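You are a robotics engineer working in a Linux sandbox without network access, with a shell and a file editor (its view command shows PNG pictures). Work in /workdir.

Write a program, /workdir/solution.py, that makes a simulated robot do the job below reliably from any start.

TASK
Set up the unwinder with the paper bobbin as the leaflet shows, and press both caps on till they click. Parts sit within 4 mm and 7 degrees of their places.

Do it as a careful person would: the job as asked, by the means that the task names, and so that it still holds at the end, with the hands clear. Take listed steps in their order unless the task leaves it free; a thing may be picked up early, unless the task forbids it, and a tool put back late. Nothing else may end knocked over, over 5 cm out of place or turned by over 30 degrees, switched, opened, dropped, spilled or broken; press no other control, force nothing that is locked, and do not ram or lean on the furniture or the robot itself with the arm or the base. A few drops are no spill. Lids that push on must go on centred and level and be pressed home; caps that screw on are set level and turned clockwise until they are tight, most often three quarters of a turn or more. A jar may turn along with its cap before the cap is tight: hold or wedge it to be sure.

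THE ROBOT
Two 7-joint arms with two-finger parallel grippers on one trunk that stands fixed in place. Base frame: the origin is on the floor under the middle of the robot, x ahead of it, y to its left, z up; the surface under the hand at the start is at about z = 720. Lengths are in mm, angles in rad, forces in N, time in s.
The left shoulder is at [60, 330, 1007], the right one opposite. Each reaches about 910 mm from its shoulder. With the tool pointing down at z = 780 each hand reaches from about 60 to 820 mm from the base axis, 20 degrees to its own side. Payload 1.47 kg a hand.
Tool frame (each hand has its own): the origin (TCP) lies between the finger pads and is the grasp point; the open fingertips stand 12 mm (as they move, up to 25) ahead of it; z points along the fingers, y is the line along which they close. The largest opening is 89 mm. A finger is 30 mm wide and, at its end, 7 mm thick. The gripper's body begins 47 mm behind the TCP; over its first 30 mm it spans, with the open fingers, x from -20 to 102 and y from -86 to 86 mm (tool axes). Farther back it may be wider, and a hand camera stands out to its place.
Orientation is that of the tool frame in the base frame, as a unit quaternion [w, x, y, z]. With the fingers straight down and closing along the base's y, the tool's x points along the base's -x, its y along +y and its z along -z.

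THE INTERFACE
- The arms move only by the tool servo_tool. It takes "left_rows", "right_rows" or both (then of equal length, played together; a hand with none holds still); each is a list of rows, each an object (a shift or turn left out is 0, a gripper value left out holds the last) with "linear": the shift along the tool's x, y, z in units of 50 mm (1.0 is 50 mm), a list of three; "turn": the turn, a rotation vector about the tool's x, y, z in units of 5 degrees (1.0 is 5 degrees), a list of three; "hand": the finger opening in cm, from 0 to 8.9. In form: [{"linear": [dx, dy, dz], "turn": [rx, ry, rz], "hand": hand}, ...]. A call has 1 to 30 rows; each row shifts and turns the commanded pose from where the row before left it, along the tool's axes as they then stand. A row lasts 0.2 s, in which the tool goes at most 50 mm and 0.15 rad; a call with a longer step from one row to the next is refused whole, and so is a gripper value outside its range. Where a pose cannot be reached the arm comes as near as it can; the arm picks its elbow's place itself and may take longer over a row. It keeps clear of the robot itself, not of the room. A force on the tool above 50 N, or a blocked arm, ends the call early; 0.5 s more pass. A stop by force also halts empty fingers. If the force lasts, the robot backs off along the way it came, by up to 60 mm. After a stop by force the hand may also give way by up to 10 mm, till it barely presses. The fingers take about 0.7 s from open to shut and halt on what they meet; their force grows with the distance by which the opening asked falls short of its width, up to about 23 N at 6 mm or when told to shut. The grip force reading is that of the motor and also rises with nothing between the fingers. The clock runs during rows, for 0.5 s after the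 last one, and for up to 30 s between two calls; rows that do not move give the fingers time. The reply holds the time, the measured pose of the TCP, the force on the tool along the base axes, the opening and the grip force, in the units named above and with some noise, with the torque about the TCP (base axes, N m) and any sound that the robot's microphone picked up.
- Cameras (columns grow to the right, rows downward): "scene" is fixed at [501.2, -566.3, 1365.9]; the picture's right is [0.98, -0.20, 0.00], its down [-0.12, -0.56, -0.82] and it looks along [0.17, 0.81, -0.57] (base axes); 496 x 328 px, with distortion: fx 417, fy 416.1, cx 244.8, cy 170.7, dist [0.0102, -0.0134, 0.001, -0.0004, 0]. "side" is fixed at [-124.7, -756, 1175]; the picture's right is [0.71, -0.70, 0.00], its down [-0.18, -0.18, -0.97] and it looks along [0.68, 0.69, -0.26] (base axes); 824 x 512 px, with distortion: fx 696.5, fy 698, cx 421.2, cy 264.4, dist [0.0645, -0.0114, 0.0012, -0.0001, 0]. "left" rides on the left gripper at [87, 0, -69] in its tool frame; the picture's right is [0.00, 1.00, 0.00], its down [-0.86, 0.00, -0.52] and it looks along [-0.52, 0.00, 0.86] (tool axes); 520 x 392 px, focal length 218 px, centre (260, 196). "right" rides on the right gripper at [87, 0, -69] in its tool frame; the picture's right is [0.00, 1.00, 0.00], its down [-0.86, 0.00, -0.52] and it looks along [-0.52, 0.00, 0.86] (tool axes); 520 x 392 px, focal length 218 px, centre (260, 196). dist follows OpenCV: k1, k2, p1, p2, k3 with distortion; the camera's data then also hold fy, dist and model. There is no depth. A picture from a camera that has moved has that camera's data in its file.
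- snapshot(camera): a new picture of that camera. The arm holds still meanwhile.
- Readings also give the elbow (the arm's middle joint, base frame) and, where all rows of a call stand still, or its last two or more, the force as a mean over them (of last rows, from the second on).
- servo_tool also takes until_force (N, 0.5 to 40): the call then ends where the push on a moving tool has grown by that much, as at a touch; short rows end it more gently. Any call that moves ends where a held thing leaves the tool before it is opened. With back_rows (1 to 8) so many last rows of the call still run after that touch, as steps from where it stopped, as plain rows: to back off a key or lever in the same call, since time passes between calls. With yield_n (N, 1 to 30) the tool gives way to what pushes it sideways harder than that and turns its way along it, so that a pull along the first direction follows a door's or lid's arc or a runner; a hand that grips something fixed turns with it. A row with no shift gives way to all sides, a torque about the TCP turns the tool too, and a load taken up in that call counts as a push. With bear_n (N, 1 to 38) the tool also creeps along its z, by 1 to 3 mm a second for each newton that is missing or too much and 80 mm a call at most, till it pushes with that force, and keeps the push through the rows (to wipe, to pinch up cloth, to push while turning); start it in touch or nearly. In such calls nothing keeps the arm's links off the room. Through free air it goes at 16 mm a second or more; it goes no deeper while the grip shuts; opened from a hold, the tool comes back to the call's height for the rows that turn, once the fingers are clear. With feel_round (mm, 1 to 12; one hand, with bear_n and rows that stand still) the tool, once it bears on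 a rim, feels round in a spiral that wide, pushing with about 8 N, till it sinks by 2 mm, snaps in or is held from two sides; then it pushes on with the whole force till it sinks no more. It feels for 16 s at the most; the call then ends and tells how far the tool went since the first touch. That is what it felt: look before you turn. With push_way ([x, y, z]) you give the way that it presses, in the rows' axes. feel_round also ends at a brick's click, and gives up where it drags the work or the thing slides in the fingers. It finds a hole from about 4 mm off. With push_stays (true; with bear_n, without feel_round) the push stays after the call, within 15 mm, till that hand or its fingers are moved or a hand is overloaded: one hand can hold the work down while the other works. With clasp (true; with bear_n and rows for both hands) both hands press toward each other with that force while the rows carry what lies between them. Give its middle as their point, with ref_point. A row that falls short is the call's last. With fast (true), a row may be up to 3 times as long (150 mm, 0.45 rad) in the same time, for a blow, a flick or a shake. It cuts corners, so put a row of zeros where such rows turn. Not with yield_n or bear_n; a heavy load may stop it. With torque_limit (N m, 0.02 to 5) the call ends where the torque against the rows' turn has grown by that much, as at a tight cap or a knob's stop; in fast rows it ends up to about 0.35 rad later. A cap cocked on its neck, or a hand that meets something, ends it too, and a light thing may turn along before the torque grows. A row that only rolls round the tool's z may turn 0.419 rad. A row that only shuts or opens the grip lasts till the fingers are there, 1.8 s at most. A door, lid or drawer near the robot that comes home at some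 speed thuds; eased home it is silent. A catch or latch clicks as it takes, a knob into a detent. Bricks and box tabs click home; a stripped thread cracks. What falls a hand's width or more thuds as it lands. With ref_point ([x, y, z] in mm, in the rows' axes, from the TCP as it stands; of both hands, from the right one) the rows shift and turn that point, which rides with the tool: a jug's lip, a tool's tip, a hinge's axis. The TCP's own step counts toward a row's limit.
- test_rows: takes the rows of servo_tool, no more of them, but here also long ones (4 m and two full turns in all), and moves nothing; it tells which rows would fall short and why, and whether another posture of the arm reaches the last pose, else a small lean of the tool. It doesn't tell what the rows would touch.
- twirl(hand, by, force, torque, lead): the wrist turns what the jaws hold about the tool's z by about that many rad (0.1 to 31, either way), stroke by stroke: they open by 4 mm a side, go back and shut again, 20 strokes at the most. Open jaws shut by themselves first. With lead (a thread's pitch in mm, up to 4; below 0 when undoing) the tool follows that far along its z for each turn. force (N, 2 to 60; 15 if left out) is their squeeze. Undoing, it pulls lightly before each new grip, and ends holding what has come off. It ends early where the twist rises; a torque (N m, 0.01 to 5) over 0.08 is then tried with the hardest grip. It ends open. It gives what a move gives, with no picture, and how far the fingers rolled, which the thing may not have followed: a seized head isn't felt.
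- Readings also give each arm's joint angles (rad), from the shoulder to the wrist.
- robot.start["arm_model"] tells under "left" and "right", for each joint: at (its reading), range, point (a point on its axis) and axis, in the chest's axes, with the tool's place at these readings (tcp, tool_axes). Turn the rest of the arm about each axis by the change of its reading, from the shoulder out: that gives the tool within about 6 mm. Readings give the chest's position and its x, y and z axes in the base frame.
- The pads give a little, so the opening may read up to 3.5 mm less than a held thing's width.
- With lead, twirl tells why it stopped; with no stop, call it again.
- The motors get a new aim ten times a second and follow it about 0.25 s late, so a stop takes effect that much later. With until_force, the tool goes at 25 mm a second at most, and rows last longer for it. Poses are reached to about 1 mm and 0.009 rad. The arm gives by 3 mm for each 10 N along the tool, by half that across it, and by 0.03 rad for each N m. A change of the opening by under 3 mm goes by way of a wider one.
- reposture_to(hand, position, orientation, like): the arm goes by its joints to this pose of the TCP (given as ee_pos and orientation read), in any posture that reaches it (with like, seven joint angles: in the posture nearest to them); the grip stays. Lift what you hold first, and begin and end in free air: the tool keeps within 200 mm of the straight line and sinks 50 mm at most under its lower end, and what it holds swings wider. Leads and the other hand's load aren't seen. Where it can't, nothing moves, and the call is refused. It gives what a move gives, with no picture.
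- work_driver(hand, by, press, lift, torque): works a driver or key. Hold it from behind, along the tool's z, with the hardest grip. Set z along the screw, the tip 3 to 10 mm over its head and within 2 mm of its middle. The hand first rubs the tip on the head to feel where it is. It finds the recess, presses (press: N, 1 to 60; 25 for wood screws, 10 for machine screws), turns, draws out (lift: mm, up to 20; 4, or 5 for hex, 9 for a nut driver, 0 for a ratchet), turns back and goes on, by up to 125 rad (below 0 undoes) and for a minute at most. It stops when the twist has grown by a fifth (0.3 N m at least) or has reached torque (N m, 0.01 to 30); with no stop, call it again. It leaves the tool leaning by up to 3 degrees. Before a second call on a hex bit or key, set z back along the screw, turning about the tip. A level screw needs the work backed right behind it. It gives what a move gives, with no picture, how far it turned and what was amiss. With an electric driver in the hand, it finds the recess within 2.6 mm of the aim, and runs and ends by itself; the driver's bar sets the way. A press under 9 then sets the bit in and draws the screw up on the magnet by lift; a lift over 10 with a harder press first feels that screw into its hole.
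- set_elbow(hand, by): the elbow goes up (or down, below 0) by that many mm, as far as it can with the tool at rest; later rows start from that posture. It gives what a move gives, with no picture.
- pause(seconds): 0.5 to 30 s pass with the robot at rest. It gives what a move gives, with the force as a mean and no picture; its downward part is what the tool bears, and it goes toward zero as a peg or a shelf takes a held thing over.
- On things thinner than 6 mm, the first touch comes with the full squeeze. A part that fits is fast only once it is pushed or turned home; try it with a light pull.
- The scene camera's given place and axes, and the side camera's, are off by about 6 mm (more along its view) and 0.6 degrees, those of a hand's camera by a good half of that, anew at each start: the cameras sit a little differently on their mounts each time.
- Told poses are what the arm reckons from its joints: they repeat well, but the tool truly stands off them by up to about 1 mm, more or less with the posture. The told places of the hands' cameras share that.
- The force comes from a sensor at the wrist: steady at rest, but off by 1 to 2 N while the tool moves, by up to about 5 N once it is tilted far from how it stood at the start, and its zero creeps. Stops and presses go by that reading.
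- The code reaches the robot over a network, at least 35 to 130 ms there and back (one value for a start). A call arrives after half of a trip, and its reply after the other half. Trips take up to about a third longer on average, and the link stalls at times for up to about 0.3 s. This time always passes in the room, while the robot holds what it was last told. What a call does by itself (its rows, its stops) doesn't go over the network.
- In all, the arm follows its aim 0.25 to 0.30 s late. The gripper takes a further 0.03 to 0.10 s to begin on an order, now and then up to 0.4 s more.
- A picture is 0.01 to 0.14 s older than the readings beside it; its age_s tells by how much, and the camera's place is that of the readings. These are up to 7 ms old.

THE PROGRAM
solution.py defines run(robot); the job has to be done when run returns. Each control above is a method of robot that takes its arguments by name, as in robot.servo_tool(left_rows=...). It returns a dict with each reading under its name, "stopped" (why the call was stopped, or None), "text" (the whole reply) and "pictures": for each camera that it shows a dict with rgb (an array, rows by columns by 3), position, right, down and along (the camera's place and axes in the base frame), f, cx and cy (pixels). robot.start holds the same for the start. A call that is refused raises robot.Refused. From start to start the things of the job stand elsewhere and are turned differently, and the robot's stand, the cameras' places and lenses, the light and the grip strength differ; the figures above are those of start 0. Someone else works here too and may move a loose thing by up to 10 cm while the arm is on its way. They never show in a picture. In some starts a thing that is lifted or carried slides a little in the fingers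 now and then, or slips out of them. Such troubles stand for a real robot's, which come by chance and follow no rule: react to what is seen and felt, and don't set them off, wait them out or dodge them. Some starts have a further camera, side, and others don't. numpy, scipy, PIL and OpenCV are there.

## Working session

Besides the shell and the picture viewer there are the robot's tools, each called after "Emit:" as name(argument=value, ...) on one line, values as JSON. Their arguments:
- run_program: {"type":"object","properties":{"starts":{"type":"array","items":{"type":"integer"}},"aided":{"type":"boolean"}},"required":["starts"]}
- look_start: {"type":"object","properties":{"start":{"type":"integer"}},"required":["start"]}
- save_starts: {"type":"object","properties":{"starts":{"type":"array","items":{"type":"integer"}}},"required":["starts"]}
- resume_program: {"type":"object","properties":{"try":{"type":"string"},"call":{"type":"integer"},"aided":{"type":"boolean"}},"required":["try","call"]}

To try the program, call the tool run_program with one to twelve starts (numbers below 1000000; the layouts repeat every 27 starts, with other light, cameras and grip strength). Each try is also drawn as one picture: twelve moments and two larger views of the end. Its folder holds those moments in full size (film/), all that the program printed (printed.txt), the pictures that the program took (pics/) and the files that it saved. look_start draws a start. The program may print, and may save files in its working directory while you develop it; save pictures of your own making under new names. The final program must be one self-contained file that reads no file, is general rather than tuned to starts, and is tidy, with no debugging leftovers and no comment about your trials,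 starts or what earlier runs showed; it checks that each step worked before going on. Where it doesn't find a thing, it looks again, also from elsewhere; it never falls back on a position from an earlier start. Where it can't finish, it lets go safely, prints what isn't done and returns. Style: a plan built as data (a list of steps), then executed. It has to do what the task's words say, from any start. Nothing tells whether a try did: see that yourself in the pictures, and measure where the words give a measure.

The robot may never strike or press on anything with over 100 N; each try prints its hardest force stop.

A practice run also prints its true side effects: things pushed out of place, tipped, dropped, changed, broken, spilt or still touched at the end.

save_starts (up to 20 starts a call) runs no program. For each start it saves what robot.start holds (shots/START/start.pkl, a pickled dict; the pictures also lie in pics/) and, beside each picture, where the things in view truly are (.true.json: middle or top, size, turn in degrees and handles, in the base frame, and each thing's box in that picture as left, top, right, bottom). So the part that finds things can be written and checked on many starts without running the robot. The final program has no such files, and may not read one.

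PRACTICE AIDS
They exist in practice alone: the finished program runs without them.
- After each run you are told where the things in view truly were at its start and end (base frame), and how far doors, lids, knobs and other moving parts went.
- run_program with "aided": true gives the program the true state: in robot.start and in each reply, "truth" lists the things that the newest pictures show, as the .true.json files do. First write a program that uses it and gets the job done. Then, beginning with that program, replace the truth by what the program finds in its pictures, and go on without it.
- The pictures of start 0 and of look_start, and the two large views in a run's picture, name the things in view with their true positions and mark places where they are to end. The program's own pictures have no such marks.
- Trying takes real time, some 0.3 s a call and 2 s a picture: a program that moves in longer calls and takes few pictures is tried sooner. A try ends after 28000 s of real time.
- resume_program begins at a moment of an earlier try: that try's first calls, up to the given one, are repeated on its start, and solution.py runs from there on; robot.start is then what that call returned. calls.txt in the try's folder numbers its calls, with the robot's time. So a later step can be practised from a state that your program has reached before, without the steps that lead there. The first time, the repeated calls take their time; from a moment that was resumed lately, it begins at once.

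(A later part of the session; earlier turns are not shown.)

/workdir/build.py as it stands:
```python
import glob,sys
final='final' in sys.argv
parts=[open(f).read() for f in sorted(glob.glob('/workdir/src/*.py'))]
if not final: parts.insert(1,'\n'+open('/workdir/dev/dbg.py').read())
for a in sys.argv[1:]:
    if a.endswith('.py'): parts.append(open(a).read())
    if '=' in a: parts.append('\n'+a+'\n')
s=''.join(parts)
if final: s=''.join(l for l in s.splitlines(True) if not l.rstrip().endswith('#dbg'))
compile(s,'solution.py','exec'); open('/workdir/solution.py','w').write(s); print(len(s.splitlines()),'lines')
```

```bash
cd /workdir && cat src/f_job.py; cat dev/dbg.py
```

```text
# ---------------------------------------------------------------- the job

CLEAR = 980.0       # with its tool point at this height the empty hand clears everything on the bench
FAIR = 0.2          # the least fit that counts as a sighting
GOOD = 0.35         # and as a measurement
LOOKOUTS = {"left": 240, "right": -270}     # the y, in the stand's frame, of the bench on either side
SEARCHES = ((240, 0), (-30, 0), (-270, 0), (-60, 45), (120, -35), (-470, 0), (380, 0))     # y and slant
VANTAGES = ((0, 31), (35, 31), (0, 62), (-35, 31), (55, 31), (0, 0), (35, 55), (-35, 55))  # slant and tilt
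ANY_PITCH = (0, 25, 50, 70, 90)
AROUND = [(radius * math.sin(angle), 0, radius * math.cos(angle)) for radius, count in ((0, 1), (2.3, 6), (4.6, 10))
          for angle in np.arange(count) * 2 * math.pi / count]      # where a bore is felt for


class Job:
    def __init__(self, robot):
        self.left, self.right = self.arms = [Arm(robot, "left"), Arm(robot, "right")]
        self.bench = None
        self.busy = self.right  # the arm that is not parked
        self.held = None        # the part's pose in the tool's frame, while it is held

    # ------------------------------------------------------------ getting about

    def park(self):
        y = self.left.stand[1, 3] + 250 if self.busy is self.left else -330
        self.travel(self.busy, shift(400, y, 1060) @ facing(15))

    def travel(self, arm, pose, opening=OPEN):
        """Takes the empty hand up, across and down to a pose, once the other one is out of the way."""
        if self.busy is not arm:
            self.park()
        self.busy = arm
        if arm.pose[2, 3] < CLEAR - 5:
            arm.move(arm.overhead(arm.aim, CLEAR))
        arm.swing(arm.overhead(pose, CLEAR))
        arm.move(pose, opening=opening)

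    def look_from(self, arm, pose, opening=OPEN):
        self.travel(arm, pose, opening)
        return arm.look()

    # ------------------------------------------------------------ finding the stand

    def find_stand(self):
        for arm in self.arms:
            y = arm.aim[1, 3]
            if abs(y) > 375:
                arm.move(shift(y=math.copysign(330, y) - y) @ arm.aim)
        for y in (200, 50, 300):
            overview = self.look_from(self.left, shift(550, y, 1060) @ facing(28))
            place = stand_guess(overview)
            if place is not None and self.measure_stand(self.left, standing(*place)):
                overview.mount = self.left.mount
                self.bench = Bench(self.left.stand, wall_beside(overview, self.left.stand))
                if any(self.measure_stand(self.right, self.bench.stand, extra) for extra in (0, 30)):
                    return
        raise GiveUp("the stand was not found")

    def measure_stand(self, arm, rough, extra=0):
        """Fixes where the stand is for this arm, and how its camera is mounted."""
        target, turned = carry(rough, (-25, -45, 80)), 0 if arm is self.left else 25
        poses = [arm.overhead(looking(target, distance + extra, facing(tilt, yaw + turned)), 890)
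                 for tilt, yaw, distance in ((30, 0, 230), (60, 10, 215), (40, 50, 215), (20, 15, 205))]
        views = [self.look_from(arm, poses[0])]
        for pose in poses[1:]:
            arm.move(pose)
            views.append(arm.look())
        place, mount, share = calibrate(views, place_of(rough)[:4])
        note('stand', arm.side, place, (inverse(MOUNT) @ mount)[:3, 3], share)  #dbg
        if share > 0.45:
            arm.stand, arm.mount = standing(*place), mount
        return share > 0.45

    # ------------------------------------------------------------ finding the parts

    def overlook(self, y, slant=0):
        """A view of the bench round that y of the stand's frame, and the middles of the squares in it."""
        arm = self.left if y > -50 else self.right
        pose = looking(carry(self.bench.stand, (-80, y, 0)), 360, turn(x=slant) @ facing(28))
        tiles = [carry(self.bench.stand, (x, y + dy, 0))[:2] for x in range(-175, 245, 40) for dy in range(-220, 240, 40)]
        return self.look_from(arm, arm.overhead(pose, 0)), tiles

    def survey(self, side):
        """Notes where the parts wait on the tray on one side."""
        view, tiles = self.overlook(LOOKOUTS[side])
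        parts = [step.part for step in PLAN if step.side == side]
        for part in dict.fromkeys(parts):
            found = locate(view, part, TRAY, tiles, attitudes(part, 45), self.bench.fixed())
            note('  cand', part.name, *[(place_of(pose)[:4], round(quality, 2)) for pose, quality in found[:2]])  #dbg
            poses = [pose for pose, quality in found if quality > FAIR and self.bench.is_vacant(part, pose)]
            poses = sorted(poses[:parts.count(part)], key=lambda pose: -pose[1, 3])
            self.bench.loose += [Loose(part, pose) for pose in poses]
            self.bench.loose += [Loose(part, self.bench.stand @ shift(y=LOOKOUTS[side]), known=False)
                                 for _ in range(parts.count(part) - len(poses))]

    def hunt(self, thing):
        """Searches the whole bench for a part, beginning where it last was."""
        bench, part, refuted = self.bench, thing.part, []
        last = (inverse(bench.stand) @ thing.pose)[1, 3]
        for y, slant in sorted(SEARCHES, key=lambda entry: abs(entry[0] - last) + 5 * abs(entry[1])):
            view, tiles = self.overlook(y, slant)
            found = locate(view, part, TABLE + 4, tiles, attitudes(part, 90, ANY_PITCH), bench.obstacles())
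            note('  cand', part.name, *[(place_of(pose), round(quality, 2)) for pose, quality in found[:3]])  #dbg
            for pose, quality in found[:4]:
                if quality > 0.15 and bench.is_vacant(part, pose) and all(apart(pose, other) > 15 for other in refuted):
                    seen = self.examine(part, pose)
                    if seen is not None and bench.is_vacant(part, seen):
                        thing.pose, thing.known = seen, True
                        bench.loose.append(bench.loose.pop(bench.loose.index(thing)))
                        return
                    refuted.append(pose)
        raise GiveUp(f"the {part.name} was not found")

    def examine(self, part, pose):
        """Looks closely from several sides at what may be the part. Gives its pose, or None."""
        bench, others = self.bench, self.bench.obstacles()
        arm = self.left if pose[1, 3] > 0 else self.right
        tools = (looking(pose[:3, 3], 200 + part.radius, turn(x=slant) @ facing(tilt)) for slant, tilt in VANTAGES)
        tools = (tool for tool in tools if bench.in_sight(part, pose, (tool @ MOUNT)[:3, 3])
                 and bench.is_open(arm, tool, others + [(part.solid, pose)]))
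        views = []
        for tool in islice(tools, 4):
            with suppress(Trouble):
                views.append(self.look_from(arm, tool))
        if len(views) < 2:
            return None
        guesses = [guess for view in views for guess in
                   search(view, part, TABLE + 4, round_about(pose), attitudes(part, 90, ANY_PITCH))[:3]]
        seen, quality = pin_down(views, part, [pose, *guesses], others)
        seen = right_way_round(views, part, seen)
        note('examine', part.name, len(views), place_of(seen), quality, 'true', true_miss(part, seen), true_tilt(part, seen), [round(hollowness(view, part, seen), 2) for view in views] if part.cap else '')  #dbg
        return seen if quality > FAIR else None

    def inspect(self, way):
        """Measures a part from two sides, ending with the fingers before it. Gives its pose, or None."""
        arm, part, place, others = way.arm, way.thing.part, way.place, self.bench.obstacles(way.thing)
        hover = way.tool @ shift(z=-HOVER)
        asides = (looking(place[:3, 3], 230, turn(*way_round) @ shift(*-hover[:3, 3]) @ hover)
                  for way_round in ((20, 0, 0), (0, -22, 0), (-20, 0, 0), (0, 22, 0)))
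        aside = next((pose for pose in asides if self.bench.is_open(arm, pose, others, way.opening)
                      and self.bench.in_sight(part, place, (pose @ MOUNT)[:3, 3])), shift(z=60) @ hover)
        views = [self.look_from(arm, aside, way.opening)]
        arm.move(shift(z=20) @ hover, hover)
        views.append(arm.look())
        _, _, z, _, pitch = place_of(place)
        turns = attitudes(part, 90, (90 if way.thing.flat else 0,))
        guesses = search(views[1], part, z - part.height(pitch), round_about(place), turns)[:2]
        seen, quality = pin_down(views, part, [place, *guesses], others)
        note('hover', part.name, arm.side, bearing(way.tool), way.roll, place_of(seen), (seen - place)[:3, 3], turn_between(place, aligned(seen, place)), quality, 'true', true_miss(part, aligned(seen, place)))  #dbg
        if part.cap: note('hollow', [round(hollowness(view, part, aligned(seen, way.thing.pose)), 3) for view in views])  #dbg
        return right_way_round(views, part, aligned(seen, way.thing.pose)) if quality > 0.75 * FAIR else None

    # ------------------------------------------------------------ choosing what to do

    def choose_way(self, step):
        """A way to take the step's part to its shaft, or else to move a part so that there will be one."""
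        bench, arms = self.bench, self.arms
        for thing in [thing for thing in bench.loose if not thing.known]:
            self.hunt(thing)
        thing = [thing for thing in bench.loose if thing.part is step.part][-1]
        way = bench.direct(arms, step, thing)
        if way is not None:
            return way
        others = sorted((other for other in bench.loose if other is not thing), key=lambda other: apart(other.pose, thing.pose))
        blockers = [other for other in others if bench.would_serve(arms, step, thing, other, shift(z=-1000))]
        for moved in [*blockers[:1], thing]:
            way = self.way_aside(moved, lambda rest: bench.would_serve(arms, step, thing, moved, rest))
            if way is not None:
                return way
        for moved in [thing] + [other for other in others if apart(other.pose, thing.pose) < 180]:
            way = self.way_aside(moved, lambda rest: min(apart(rest, thing.pose), apart(rest, bench.stand)) > 180)
            if way is not None:
                return way
        raise GiveUp(f"the {step.part.name} lies where no hand can take it")

    def way_aside(self, thing, serves):
        """A way to put a part down on a bare spot of the table such that serves(its pose there) holds, or None."""
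        bench = self.bench
        picks, last = bench.picks_to_move(self.arms, thing), (inverse(bench.stand) @ thing.pose)[1, 3]
        for y in sorted((240, -30, -300), key=lambda y: abs(y - last)) if picks else ():
            view, tiles = self.overlook(y)
            spots = [tile for tile in tiles if abs(tile[0] - bench.stand[0, 3]) < 125
                     and is_bare(view, tile, thing.part.radius + 22)]
            spots.sort(key=lambda tile: math.dist(tile, thing.pose[:2, 3]) + abs(tile[0] - bench.stand[0, 3] + 30))
            note('spots', y, len(spots), len(picks))  #dbg
            way = bench.aside(picks, spots, serves)
            if way is not None:
                return way
        return None

    # ------------------------------------------------------------ holding a part

    def pick(self, way):
        """Takes a part up. Gives False if it lies so differently that another way must be chosen."""
        arm, thing, bench = way.arm, way.thing, self.bench
        expected, seen = thing.pose, self.inspect(way)
        if seen is None:
            thing.known = False
            raise Trouble("it is no longer where it was seen")
        thing.pose = seen
        if apart(seen, expected) > 8 or np.linalg.norm(turn_between(seen, expected)) > 15:
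            return False
        way.place = aligned(seen, way.place)
        arm.move(way.tool @ shift(z=-45))
        short = arm.feel(way.tool, 5, 3)
        if short > (3.5 if thing.flat else np.clip(thing.part.radius - 7.5, 3.5, 8)):
            arm.retreat(50)
            raise Trouble("the fingers met something on their way to it")
        arm.retreat(1.0 if short > 2 else 0.0)
        self.held, thing.known = inverse(arm.pose) @ way.place, False
        arm.grip(0)
        note('gripped', arm.width, way.grip.width, (inverse(way.tool) @ arm.pose)[:3, 3])  #dbg
        self.check_grip(way)
        out = bench.lift(thing.part, self.held, arm.aim, way.grip.width, bench.obstacles())
        out = arm.aim if out is None else out
        arm.move(out, shift(z=15) @ out, step=5)
        arm.move(shift(z=45) @ out, step=10)
        return True

    def check_grip(self, way):
        if not -4 < way.arm.width - way.grip.width < 3:
            raise Lost("it is not between the fingers")

    def measure_held(self, way, least=2.2):
        """Finds out how the part sits in the fingers, and how well it is seen. Smaller changes are not believed."""
        arm, part = way.arm, way.thing.part
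        self.check_grip(way)
        expected = arm.pose @ self.held
        seen, quality = seen_in_hand(arm.look(), part, expected, way.grip.on_faces, self.bench.fixed())
        mouth = shift(y=part.length / 2)
        note('in hand', (inverse(expected) @ seen)[:3, 3], turn_between(expected, seen), quality, 'true', true_miss(part, expected))  #dbg
        if quality > GOOD and apart(seen @ mouth, expected @ mouth) > least:
            self.held = inverse(arm.pose) @ seen
        return quality

    def bring(self, way, goal, short):
        """Carries the held part toward a tool pose, and stops that far above it if it comes from above."""
        arm = way.arm
        corners = self.bench.route(arm, way.thing.part, self.held, arm.aim, goal)
        way.thing.pose = corners[1] @ self.held
        note('route', corners[0][2, 3] - arm.aim[2, 3], corners[-1][2, 3] - goal[2, 3])  #dbg
        maybe_drop(self, way, corners, goal)  #dbg
        arm.move(*corners, shift(z=min(short, corners[-1][2, 3] - goal[2, 3])) @ goal, step=25)
        self.check_grip(way)

    def put_down(self, way, spot, rest):
        """Lets the held part go at one pose, from which it comes to rest at the other."""
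        self.bring(way, spot @ inverse(self.held), 25)
        self.measure_held(way, 0)
        tool = spot @ inverse(self.held)
        if way.arm.feel(shift(z=10) @ tool, 5, 3) < 3:
            way.arm.feel(shift(z=-6) @ tool, 3, 1.5)
        note('down', (way.arm.pose - tool)[:3, 3], way.arm.force)  #dbg
        way.thing.pose, way.thing.known = rest, True
        self.let_go(way)

    def let_go(self, way):
        arm = way.arm
        out = shift(*(arm.aim @ self.held)[:3, 1] * (0 if way.grip.on_faces else -12)) @ arm.aim
        self.held = None
        arm.grip(way.grip.width + min(6, way.grip.slack))
        arm.move(out, step=6)
        arm.retreat(60)

    # ------------------------------------------------------------ putting it on

    def on_shaft(self, step, way, face):
        """The tool's pose that has the held part on the shaft's line, with its leading face at that y."""
        return way.arm.stand @ step.place(face) @ turn(y=-way.roll) @ inverse(self.held)

    def face(self, step, arm):
        """The y of the held part's leading face."""
        return carry(inverse(arm.stand) @ arm.pose @ self.held, (0, step.part.length / 2, 0))[1]

    def offer(self, step, way):
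        """Carries the part to just before the tip of its shaft."""
        if self.measure_held(way) < FAIR and sum(other.thing is way.thing for other in self.bench.failed) < 3:
            raise Trouble("it does not sit in the fingers as it should")
        goal = self.on_shaft(step, way, step.shaft.tip - BEFORE_TIP)
        self.bring(way, goal, 15)
        if apart(way.arm.aim, goal) > 1:
            if way.arm.feel(goal, 6, 5) > 4:
                raise Trouble("something is in the way before the shaft")
            way.arm.rest()
        way.thing.pose = goal @ self.held
        self.measure_held(way)

    def get_over(self, step, way, ledge):
        """Gets the part's bore over an edge of the shaft, feeling round if it does not go at once."""
        arm, held = way.arm, self.held
        for offset in AROUND:
            self.held = held @ shift(*offset)
            arm.move(self.on_shaft(step, way, ledge - 5), step=5)
            for force in (5, 9):
                arm.push(ledge + 8 - self.face(step, arm), force, 1.5)
                note('enter', ledge, np.array(offset), force, self.face(step, arm) - ledge, arm.force)  #dbg
                if self.face(step, arm) > ledge + 4.5:
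                    return
            arm.move(arm.along(ledge - 5 - self.face(step, arm)), step=5)
            self.check_grip(way)
        self.held = held
        raise Trouble("it does not go on to the shaft")

    def slide(self, step, arm, short):
        """Slides the held part up to its seat, or to that far before it, or at least till the shaft bears it."""
        goal = step.seat - short
        for force in (6, 9, 12, 15):
            arm.push(goal - self.face(step, arm) + (0 if short else force), force, 2.5)
            note('slide', step.part.name, force, self.face(step, arm) - goal, arm.force)  #dbg
            if self.face(step, arm) > step.seat + 4.5:
                raise Trouble("it has missed the shaft")
            if self.face(step, arm) > goal - 2:
                return
        if self.face(step, arm) - step.part.length / 2 < step.shaft.tip + 3:
            raise Trouble("it sticks on the shaft")

    def regrip(self, step, way):
        """Takes a part on its shaft nearer to its rim, where the fingers pass what it is to lie against."""
        arm, face = way.arm, self.face(step, way.arm)
        arm.grip(way.grip.width + 3.2)
        self.held = inverse(step.regrip.pose)
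        arm.move(self.on_shaft(step, way, face), step=3)
        arm.grip(0)
        self.check_grip(way)

    def seat(self, step, way):
        """Takes the part along its shaft as far as the fingers can go."""
        arm = way.arm
        for ledge in step.ledges:
            self.get_over(step, way, ledge)
        if step.part.cap:
            self.snap_on(step, arm, lambda: step.seat - self.face(step, arm))
        else:
            self.slide(step, arm, step.short * way.grip.on_faces)
        if step.regrip and way.grip.on_faces:
            self.regrip(step, way)
            self.slide(step, arm, 0)

    def snap_on(self, step, arm, remaining):
        """Presses a cap till it clicks. remaining() tells how far it still has to go."""
        for force in (8, 14, 20, 28):
            if not arm.clicked and remaining() > -5:
                arm.push(remaining() + force, force, 1.5)
                note('snap', step.part.name, force, remaining(), arm.force, arm.clicked)  #dbg
        if not arm.clicked:
            raise Trouble("it does not click")

    def take_back(self, step, way):
        """Draws the held part off its shaft and lays it where it came from."""
        arm = way.arm
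        x, y, z = (inverse(arm.stand @ step.place(step.shaft.tip - BEFORE_TIP)) @ arm.pose @ self.held)[:3, 3]
        if math.hypot(x, z) < 15 and y > 0 and arm.push(-y, 15, 4) > 4:
            raise Trouble("it sticks on the shaft")
        self.put_down(way, way.place, way.place)

    def push_home(self, step, short):
        """Pushes a part that hangs that far before its seat home, with the fingertips beside its bore."""
        width = 0 if step.part.cap else step.part.bore + 6

        def tool(arm, roll, face):
            return arm.stand @ step.place(face) @ turn(y=-roll) @ corner(-step.part.length / 2, -2, 20, width)

        options = product(sorted(self.arms, key=lambda arm: arm is not self.busy), (25, 35, 45, 15))
        _, (arm, roll) = choose((0.25 + arm.linkage.play(tool(arm, roll, step.seat)), (arm, roll)) for arm, roll in options)
        start, home = tool(arm, roll, step.seat - short - 10), tool(arm, roll, step.seat)
        away = shift(*(arm.stand @ turn(y=-roll))[:3, 2] * 50) @ start
        self.travel(arm, away, width)
        try:
            if arm.feel(start, 6, 5) > 4:
                raise Trouble("the fingers met something before it")
            arm.push(short + 20, 8, 2)
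            note('push', (inverse(home) @ arm.pose)[:3, 3])  #dbg
            if step.part.cap:
                self.snap_on(step, arm, lambda: (home - arm.pose)[:3, 3] @ arm.stand[:3, 1])
        finally:
            arm.move(arm.along(min(0, (start - arm.aim)[:3, 3] @ arm.stand[:3, 1])), away, step=15)

    def shortfall(self, step):
        """How far before its seat a part is seen on its shaft; None if it is not seen there."""
        arm = self.busy
        seated = arm.stand @ step.place(step.seat)
        for slant, tips in ((None, [0]), (20, [0, -14, 14]), (-10, [0, -14, 14])):
            starts = [(0, -y, 0, tip, 0, 0) for y in np.arange(0, step.seat - step.shaft.tip, 3) for tip in tips]
            view = arm.look() if slant is None else self.look_from(
                arm, looking(seated[:3, 3], 190 + step.part.radius, turn(x=slant) @ facing(45)))
            seen, quality = refit(view, step.part, seated, (0.5, 5, 0.5, 2, 0.01, 2), starts, self.bench.fixed())
            note('seated', step.part.name, (inverse(seated) @ seen)[:3, 3], turn_between(seated, seen), quality)  #dbg
            if quality > GOOD:
                return -(inverse(seated) @ seen)[1, 3]
        return None

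    def is_home(self, step):
        """Makes sure that a part on its shaft is at its seat. Gives False if it is not on the shaft."""
        for _ in range(4):
            short = self.shortfall(step)
            if short is None:
                return False
            if any(arm.clicked for arm in self.arms) if step.part.cap else short < 2.8:
                return True
            self.push_home(step, max(short, 0))
        raise GiveUp(f"the {step.part.name} does not go home")

    # ------------------------------------------------------------ working through the plan

    def attempt(self, step, way):
        """Does what the way says."""
        if not self.pick(way):
            return
        if way.spot is not None:
            self.put_down(way, way.spot, way.rest)
            return
        for arm in self.arms:
            arm.clicked = False
        self.offer(step, way)
        self.seat(step, way)
        self.let_go(way)

    def recover(self, step, way, trouble):
        """Leaves the hand empty and free after something went wrong."""
        print(f"{step.part.name}: {trouble}")
        note('TROUBLE', trouble)  #dbg
        arm = self.busy
        if way is not None:
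            self.bench.failed.append(way)
        with suppress(Trouble):
            if self.held is not None and arm.width > 2 and apart(arm.pose, way.tool) > 10:
                self.take_back(step, way)
        with suppress(Trouble):
            if self.held is not None and arm.width > 2:
                arm.grip(arm.width + min(6, way.grip.slack))
        self.held = None
        with suppress(Trouble):
            arm.retreat(40)

    def carry_out(self, step):
        bench = self.bench
        for _ in range(16):
            way, astray = None, [thing for thing in bench.loose if thing.part is step.part and not thing.known]
            try:
                if astray and self.is_home(step):
                    bench.loose.remove(astray[-1])
                    bench.mounted.append(step)
                    return
                way = self.choose_way(step)
                self.attempt(step, way)
            except Trouble as trouble:
                self.recover(step, way, trouble)
        raise GiveUp(f"the {step.part.name} could not be put on")

    def run(self):
        self.find_stand()
        for side in ("right", "left"):
            self.survey(side)
        for step in PLAN:
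            self.carry_out(step)


def run(robot):
    job = Job(robot)
    try:
        job.run()
    except (Trouble, GiveUp, robot.Refused) as trouble:
        note('GIVE UP', trouble)  #dbg
        done = job.bench.mounted if job.bench else []
        print(f"Stopped: {trouble}. Not put on: {', '.join(step.part.name for step in PLAN if step not in done)}.")
    if job.bench is not None:
        with suppress(Trouble, robot.Refused):
            job.park()
import pickle, time
np.set_printoptions(precision=1, suppress=True, linewidth=200)
_LOG = {'n': 0, 'f': None, 't': 0, 'truth': None}
def note(*a):
    if _LOG['f'] is None: _LOG['f'] = open('log.txt', 'w')
    print('%6.1f' % _LOG['t'], *[round(float(x), 2) if isinstance(x, (float, np.floating)) else x for x in a], file=_LOG['f'], flush=True)
def log_reply(arm, reply):
    _LOG['t'] = reply['time_s']
    extra = [l for l in reply['text'].split('\n') if not l.startswith(('left', 'right', 'chest', 'time_s', 'stops so far', 'stopped', 'truth'))]
    note('   .', arm.side[0], arm.pose[:3, 3], 'F', arm.force, 'w', arm.width, 'j', arm.joints, ('FELT ' + reply['stopped'][-42:] if 'as was asked' in reply['stopped'] else reply['stopped']) if reply['stopped'] else '', ' | '.join(extra)[:200])
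def log_view(arm, reply):
    _LOG['n'] += 1
    p = reply['pictures'][arm.side]
    _LOG['truth'] = reply.get('truth')
    pickle.dump({'pic': {k: p[k] for k in ('rgb', 'f', 'cx', 'cy')}, 'tool': arm.pose, 'width': arm.width, 'mount': arm.mount, 'stand': arm.stand,
                 'side': arm.side, 'truth': reply.get('truth'), 'tc': arm.table_colour}, open('v%03d.pkl' % _LOG['n'], 'wb'))
    note('   view', _LOG['n'])
def true_place(part, near):
    t = _LOG['truth'] or []
    t = t['things'] if isinstance(t, dict) else t
    c = [np.array(x['centre']) for x in t if x['name'] == part.name]
    return min(c, key=lambda p: np.linalg.norm(p - near)) if c else np.full(3, np.nan)
def true_miss(part, pose):
    return carry(inverse(pose), true_place(part, pose[:3, 3]))
def true_tilt(part, pose):
    t = _LOG['truth'] or []
    t = t['things'] if isinstance(t, dict) else t
    c = [x for x in t if x['name'] == part.name]
    return min(c, key=lambda x: np.linalg.norm(np.array(x['centre']) - pose[:3, 3]))['tilt'] if c else None
DROP = {}   # step index -> chance of a forced drop (practice only)
def maybe_drop(job, way, corners, goal):
    import random
    arm = way.arm
    rng = _LOG.setdefault('rng', random.Random(int(abs(arm.robot.start['left_ee_pos'][0] * 1000)) + len(DROP)))
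    k = len(job.bench.mounted)
    if way.spot is not None or k in _LOG.setdefault('dropped', []): return
    _LOG['dropped'].append(k)
    if rng.random() >= DROP.get(k, 0): return
    path = arm.line([*corners, goal], 25)[:27]
    n = rng.randrange(len(path))
    poses = [arm.aim] + path[:n + 2]
    rows = [{"linear": ((inverse(a) @ b)[:3, 3] / 50).tolist(), "turn": (turn_between(a, b) / 5).tolist()} for a, b in zip(poses, poses[1:])]
    rows[n]['hand'] = (way.grip.width + 10) / 10
    note('DROP', way.thing.part.name, n, len(path))
    arm.read(arm.robot.servo_tool(**{f"{arm.side}_rows": rows})); arm.aim = arm.pose
    raise Lost('dropped on purpose')
```

```bash
cd /workdir && python3 build.py && cat dev/t2.py | head -60 && time python3 dev/t2.py 2>&1 | tail -40
```

```text
1719 lines
exec(open('/workdir/dev/lib.py').read())
import json,types
from multiprocessing import Pool
stands=json.load(open('/workdir/dev/stands.json'))
d=pickle.load(open('/workdir/shots/0/start.pkl','rb'))
def log_reply(*a): pass
R=types.SimpleNamespace(start=d); arms=[Arm(R,h) for h in('left','right')]
def job(s):
    y=round((stands[str(s)][1]-6)/50)*50+5.7
    B=Bench(standing(705,y,720,0),y+483); B.loose=[Loose(PARTS[n],standing(c[0],c[1],TRAY+PARTS[n].radius,(yaw+90)%180-90)) for n,c,yaw,_ in truth(s)]
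    B.loose.sort(key=lambda t:-t.pose[1,3])
    out=[]; t=time.time()
    for st in PLAN:
        th=[x for x in B.loose if x.part is st.part][-1]
        w=B.direct(arms,st,th)
        if w is None: out.append('NONE             ')
        else:
            b=bearing(w.tool)
            out.append('%s%3d,%3d,%4d/%2d %.1f'%(w.arm.side[0],*b,w.roll,min(B.pick_play(w),B.put_play(w,st,B.lying(th)))))
        B.loose.remove(th); B.mounted.append(st)
    return ' '.join(['%2d'%s,'%3d'%y,'|'.join(out),str(round(time.time()-t,1))])
with Pool(2) as P:
    for l in P.map(job,list(map(int,sys.argv[1:])) or range(27)): print(l)
 0 155 l-12,-21, -29/25 1.0|l-12,-21, -29/25 1.0|NONE             |r  5,-24,  11/25 1.0|l-12,-21, -29/25 1.0|r  0,  0, -77/25 1.0|l  0,  0,-119/25 1.0|r  0,  0, -78/25 1.0 4.5
 1 155 l  3,-24,   7/25 1.0|l  3,-24,   7/25 1.0|r  0,  0, -82/35 1.0|r  3,-24,   7/25 1.0|l  3,-24,   7/25 1.0|r  0,  0, -82/25 1.0|l  0,  0, -82/25 1.0|r  0,  0, -82/25 1.0 1.2
 2 105 l-11,-22, -28/25 1.0|l-11,-22, -28/25 1.0|r  0,  0, -84/25 1.0|r  2,-24,   6/25 1.0|l-11,-22, -28/25 1.0|r  4,  0, -83/25 1.0|l  0,  0,-118/25 1.0|r  0,  0, -84/25 1.0 1.2
 3  55 l -1,-14,  -7/25 1.0|l -3,-24,  -7/25 1.0|r  0,  0, -83/25 1.0|r  3,-24,   6/25 1.0|l -3,-24,  -7/25 1.0|r  0, -7, -83/25 1.0|l  0,  0, -97/25 1.0|r  0,  0, -83/25 1.0 1.4
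 4 205 l  0,-14,   0/25 1.0|l  0,-25,   0/25 1.0|r  1, -7, -78/45 1.0|r  7,-34,  11/35 1.0|l  0,-25,   0/25 1.0|r  3,-14, -77/35 1.0|l  0,  0, -90/35 1.0|r  4,  1, -77/25 1.0 2.6
 5  55 l -3,-14, -12/25 1.0|l -5,-24, -12/25 1.0|r  0,  0,-102/25 1.0|r -5,-24, -12/25 1.0|l -5,-24, -12/25 1.0|r  0,  0,-101/25 1.0|l  0,  0,-102/25 1.0|r  0,  0,-102/25 1.0 1.2
 6  55 l  4,-24,   9/25 1.0|l  4,-24,   9/25 1.0|r  0,  0, -90/25 1.0|r  0,-25,   0/25 1.0|l  4,-24,   9/25 1.0|r  0,  0, -90/25 1.0|l  0,  0, -80/25 1.0|r  0,  0, -90/25 1.0 1.2
 7 105 l  1,-14,   3/25 1.0|l  1,-24,   3/25 1.0|r  0,  0,-102/25 1.0|r -5,-24, -12/25 1.0|l  1,-24,   3/25 1.0|r  0,  0,-102/25 1.0|l  0,  0, -86/25 1.0|r  0,  0,-102/25 1.0 1.3
 8 105 l  1,-14,   6/25 1.0|l  2,-24,   6/25 1.0|r  0,  0,-124/25 1.0|r-13,-20, -34/25 1.0|l  2,-24,   6/25 1.0|r  0,  0,-123/25 1.0|l  0,  0, -84/25 1.0|r  0,  0,-124/25 1.0 1.3
 9  55 l 10,-22,  24/25 1.0|l 10,-22,  24/25 1.0|r  0,  0, -91/25 1.0|r  0,-24,  -1/25 1.0|l 10,-22,  24/25 1.0|r  0,  0, -91/25 1.0|l  0,  0, -65/25 1.0|r  0,  0, -91/25 1.0 1.2
10  55 l -3,-14, -14/25 1.0|l -6,-24, -14/25 1.0|r  0,  0,-111/25 1.0|r -8,-23, -21/25 1.0|l -6,-24, -14/25 1.0|r  0,  0,-110/25 1.0|l  0,  0,-105/25 1.0|r  0,  0,-110/25 1.0 1.3
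11 205 l -8,-23, -20/25 1.0|l -8,-23, -20/25 1.0|r  0,  0, -82/45 1.0|r  3,-24,   7/35 1.0|l -8,-23, -20/25 1.0|r  0,  0, -82/35 1.0|l  0,  0,-110/35 1.0|r  0,  0, -82/25 1.0 1.4
12  55 l-13,-20, -34/25 1.0|l-13,-20, -34/25 1.0|r  0,  0, -97/25 1.0|r -3,-24,  -7/25 1.0|l-13,-20, -34/25 1.0|r  0,  0, -97/25 1.0|l  0,  0,-124/25 1.0|r  0,  0, -97/25 1.0 1.2
13 105 l  1,-14,   4/25 1.0|l  2,-24,   4/25 1.0|r  0,  0,-102/25 1.0|r -5,-24, -12/25 1.0|l  2,-24,   4/25 1.0|r  0,  0,-101/25 1.0|l  0,  0, -85/25 1.0|r  0,  0,-101/25 1.0 1.3
14 255 l  0,-25,   0/25 1.0|l  0,-25,   0/25 1.0|r  9,  0, -87/45 1.0|r  1,-24,   2/45 1.0|l  0,-25,   0/25 1.0|r  0,  0, -86/45 1.0|l  0,  0, -90/35 1.0|r  0,  0, -86/25 1.0 2.0
15 105 l  0,-14,   0/25 1.0|l  0,-25,   0/25 1.0|r  0,  0, -68/25 1.0|r  9,-23,  22/25 1.0|l  0,-25,   0/25 1.0|r  0,  0, -67/25 1.0|l  0,  0, -90/25 1.0|r  0,  0, -68/25 1.0 1.2
16  55 l-10,-22, -24/25 1.0|l-10,-22, -24/25 1.0|r  0,  0,-109/25 1.0|r -8,-23, -19/25 1.0|l-10,-22, -24/25 1.0|r  0,  0,-108/25 1.0|l  0,  0,-114/25 1.0|r  0,  0,-109/25 1.0 1.2
17 155 l-10,-22, -24/25 1.0|l-10,-22, -24/25 1.0|r  0,  0, -59/35 1.0|r 12,-21,  30/25 1.0|l-10,-22, -24/25 1.0|r  0,  0, -59/25 1.0|l  0,  0,-114/25 1.0|r  0,  0, -59/25 1.0 1.2
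18 105 l  1,-14,   4/25 1.0|l  2,-24,   4/25 1.0|r  0,  0, -84/25 1.0|r  2,-24,   6/25 1.0|l  2,-24,   4/25 1.0|r  0,  0, -83/25 1.0|l  0,  0, -85/25 1.0|r  0,  0, -84/25 1.0 1.3
19 205 l  0,-24,   0/25 1.0|l  0,-24,   0/25 1.0|r  0,  0,-114/45 1.0|r-10,-22, -24/35 1.0|l  0,-24,   0/25 1.0|r  0,  0,-114/35 1.0|l  0,  0, -89/35 1.0|r  0,  0,-114/25 1.0 1.4
20 205 l  0,-14,   1/25 1.0|l  0,-24,   1/25 1.0|r  0,  0,-111/45 1.0|r -8,-23, -21/35 1.0|l  0,-24,   1/25 1.0|r  0,  0,-110/35 1.0|l  0,  0, -88/35 1.0|r  0,  0,-111/25 1.0 1.5
21  55 l  0,-14,  -2/25 1.0|l  0,-24,  -2/25 1.0|r  0,  0,-112/25 1.0|r -9,-23, -22/25 1.0|l  0,-24,  -2/25 1.0|r  0,  0,-111/25 1.0|l  0,  0, -92/25 1.0|r  0,  0,-111/25 1.0 1.2
22 205 l  0,-14,  -3/25 1.0|l -1,-24,  -3/25 1.0|r  4,  0, -87/35 1.0|r  1,-34,   2/35 1.0|l -1,-24,  -3/25 1.0|r  0, -7, -86/35 1.0|l  0,  0, -93/35 1.0|r  0,  0, -87/25 1.0 1.9
23 205 l 10,-22,  26/25 1.0|l 10,-22,  26/25 1.0|r  0,  0,-103/45 1.0|r -5,-24, -13/35 1.0|l 10,-22,  26/25 1.0|r  0,  0,-103/35 1.0|l  0,  0, -64/35 1.0|r  0,  0,-103/25 1.0 1.4
24  55 l  3,-14,  13/25 1.0|l  5,-24,  13/25 1.0|NONE             |r  8,-23,  19/25 1.0|l  5,-24,  13/25 1.0|r  0,  0, -70/25 1.0|l  0,  0, -77/25 1.0|r  0,  0, -71/25 1.0 5.1
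25 205 l-12,-21, -31/25 1.0|l-12,-21, -31/25 1.0|r 14, -4,-108/25 1.0|r-13,-42, -18/35 1.0|l-12,-21, -31/25 1.0|r  9, -2,-107/25 1.0|l  0,  0,-121/35 1.0|r  0,  0,-108/25 1.0 2.3
26 105 l  1,-24,   3/25 1.0|l  1,-24,   3/25 1.0|r  0,  0, -88/25 1.0|r  0,-24,   1/25 1.0|l  1,-24,   3/25 1.0|r  0,  0, -88/25 1.0|l  0,  0, -86/25 1.0|r  0,  0, -88/25 1.0 1.2
real	0m25.677s
user	0m45.359s
sys	0m0.114s
```

```bash
cd /workdir && cat dev/t9.py; cat dev/lg; ls runs; cat dev/st.py
```

```text
# Monte Carlo: which dropped poses have a way?  t9.py step n
exec(open('/workdir/dev/lib.py').read())
import types,random
from multiprocessing import Pool
d=pickle.load(open('/workdir/shots/0/start.pkl','rb'))
def log_reply(*a): pass
R=types.SimpleNamespace(start=d); arms=[Arm(R,h) for h in('left','right')]
def one(a):
    k,seed=a; rng=random.Random(seed*10+k); step=PLAN[k]; part=step.part
    sy=rng.choice([55.7,55.7,105.7,105.7,155.7,205.7,205.7,255.7]); b=Bench(shift(705,sy,720),sy+480); b.mounted=PLAN[:k]
    while True:
        x,y=step.shaft.x+rng.gauss(0,70),-90+rng.gauss(0,55)
        flat=part is not ROLLER and rng.random()<0.4
        pitch=rng.choice([90,-90]) if flat else 0; yaw=rng.choice([rng.gauss(0,15),rng.uniform(-180,180)])
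        pose=standing(705+x,sy+y,TABLE+part.height(pitch),yaw,pitch)
        if -200<x<185-part.radius and gap([part.solid],pose,b.fixed())>0: break
    th=Loose(part,pose); b.loose=[th]; t0=time.time()
    w=b.direct(arms,step,th); kind='direct'
    if w is None:
        picks=b.picks_to_move(arms,th); kind='aside'
        spots=sorted([(705+xx,sy+yy) for xx in (-110,-70,-30,10,50) for yy in (-450,-410,-130,-170,130,400)],key=lambda s:math.dist(s,th.pose[:2,3]))
        w=b.aside(picks,spots,lambda rest:b.would_serve(arms,step,th,th,rest))
        if w is None:
            kind='twice'; w=b.aside(picks,spots,lambda rest:min(apart(rest,th.pose),apart(rest,b.stand))>180)
        if w is None: kind='NOPUT' if picks else 'NONE'
    return k,kind,(round(x),round(y),pitch,round(yaw),int(sy)),time.time()-t0
if __name__=='__main__':
  n=int(sys.argv[1]); ks=list(map(int,sys.argv[2:])) or range(8)
  with Pool(2) as P:
    for k in ks:
        r=P.map(one,[(k,s) for s in range(n)],1)
        print(PLAN[k].part.name,{c:sum(x[1]==c for x in r) for c in ('direct','aside','twice','NOPUT','NONE')},'max %.0fs'%max(x[3] for x in r))
        print('    ',*[(x[1][:3],*x[2]) for x in r if x[1][0]=='N'],flush=True)
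#!/bin/bash
# lg run [from to]: summary, or all lines in a time span
f=$(ls -d /workdir/runs/$1* | head -1)/log.txt
if [ -z "$2" ]; then grep -v '   view' $f | awk '!/^ *[0-9.]+    \. / || /sound|click|heard|passed its limit|left the tool|short/' | sed 's/ j \[[^]]*\]//; s/array//g' | cut -c1-${W:-200}
else awk -v a=$2 -v b=$3 '$1>=a && $1<=b' $f | sed 's/ j \[[^]]*\]//; s/array//g; s/stopped in row/row/; s/: the force on the tool changed by as much.*line, a/ FELT/' | cut -c1-${W:-170}; fi
003_start4
004_start4
005_start4
006_start4
007_start1
007_start5
007_start9
008_start9
009_start1
010_start1
011_start14
011_start2
011_start25
011_start4
012_start0
012_start11
012_start13
012_start17
012_start2
012_start21
012_start23
012_start24
012_start3
012_start5
012_start7
012_start8
013_start1
013_start10
013_start12
013_start15
013_start18
013_start4
013_start6
013_start9
014_start0
014_start11
014_start13
014_start2
014_start23
014_start24
014_start25
014_start3
015_start0
015_start11
015_start13
015_start2
015_start23
015_start24
015_start25
015_start3
016_start14
016_start16
016_start17
016_start19
016_start2
016_start20
016_start22
016_start23
016_start24
016_start3
# statistics over logs: st.py 016
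import sys,glob,re,collections,numpy as np
Q=collections.defaultdict(list); E=collections.Counter()
for f in sorted(g for a in sys.argv[1:] for g in glob.glob(f'/workdir/runs/{a}*/log.txt')):
    part=None;k=0
    for l in open(f):
        m=re.match(r'\s*[\d.]+ hover (\w+ \w+) .*\] ([\d.]+) true',l)
        if m: part=m.group(1);k=0;Q[part,'hover'].append(float(m.group(2)))
        m=re.match(r'\s*[\d.]+ in hand .*\] ([\d.]+) true',l)
        if m: k+=1;Q[part,'hand%d'%k].append(float(m.group(1)))
        m=re.match(r'\s*[\d.]+ enter (\S+) \[([^\]]*)\] (\d+) (\S+)',l)
        if m and float(m.group(4))>4.5: E[part,m.group(1),round(float(np.linalg.norm([float(a) for a in m.group(2).split()]))),m.group(3)]+=1
        m=re.match(r'\s*[\d.]+ seated (\w+ \w+) .*\] ([\d.]+)$',l)
        if m and float(m.group(2))>.3: Q[m.group(1),'seated'].append(float(m.group(2)))
for k in sorted(Q): print(k,len(Q[k]),np.sort(Q[k])[:5],np.median(Q[k]).round(2))
for k in sorted(E): print(k,E[k])
```

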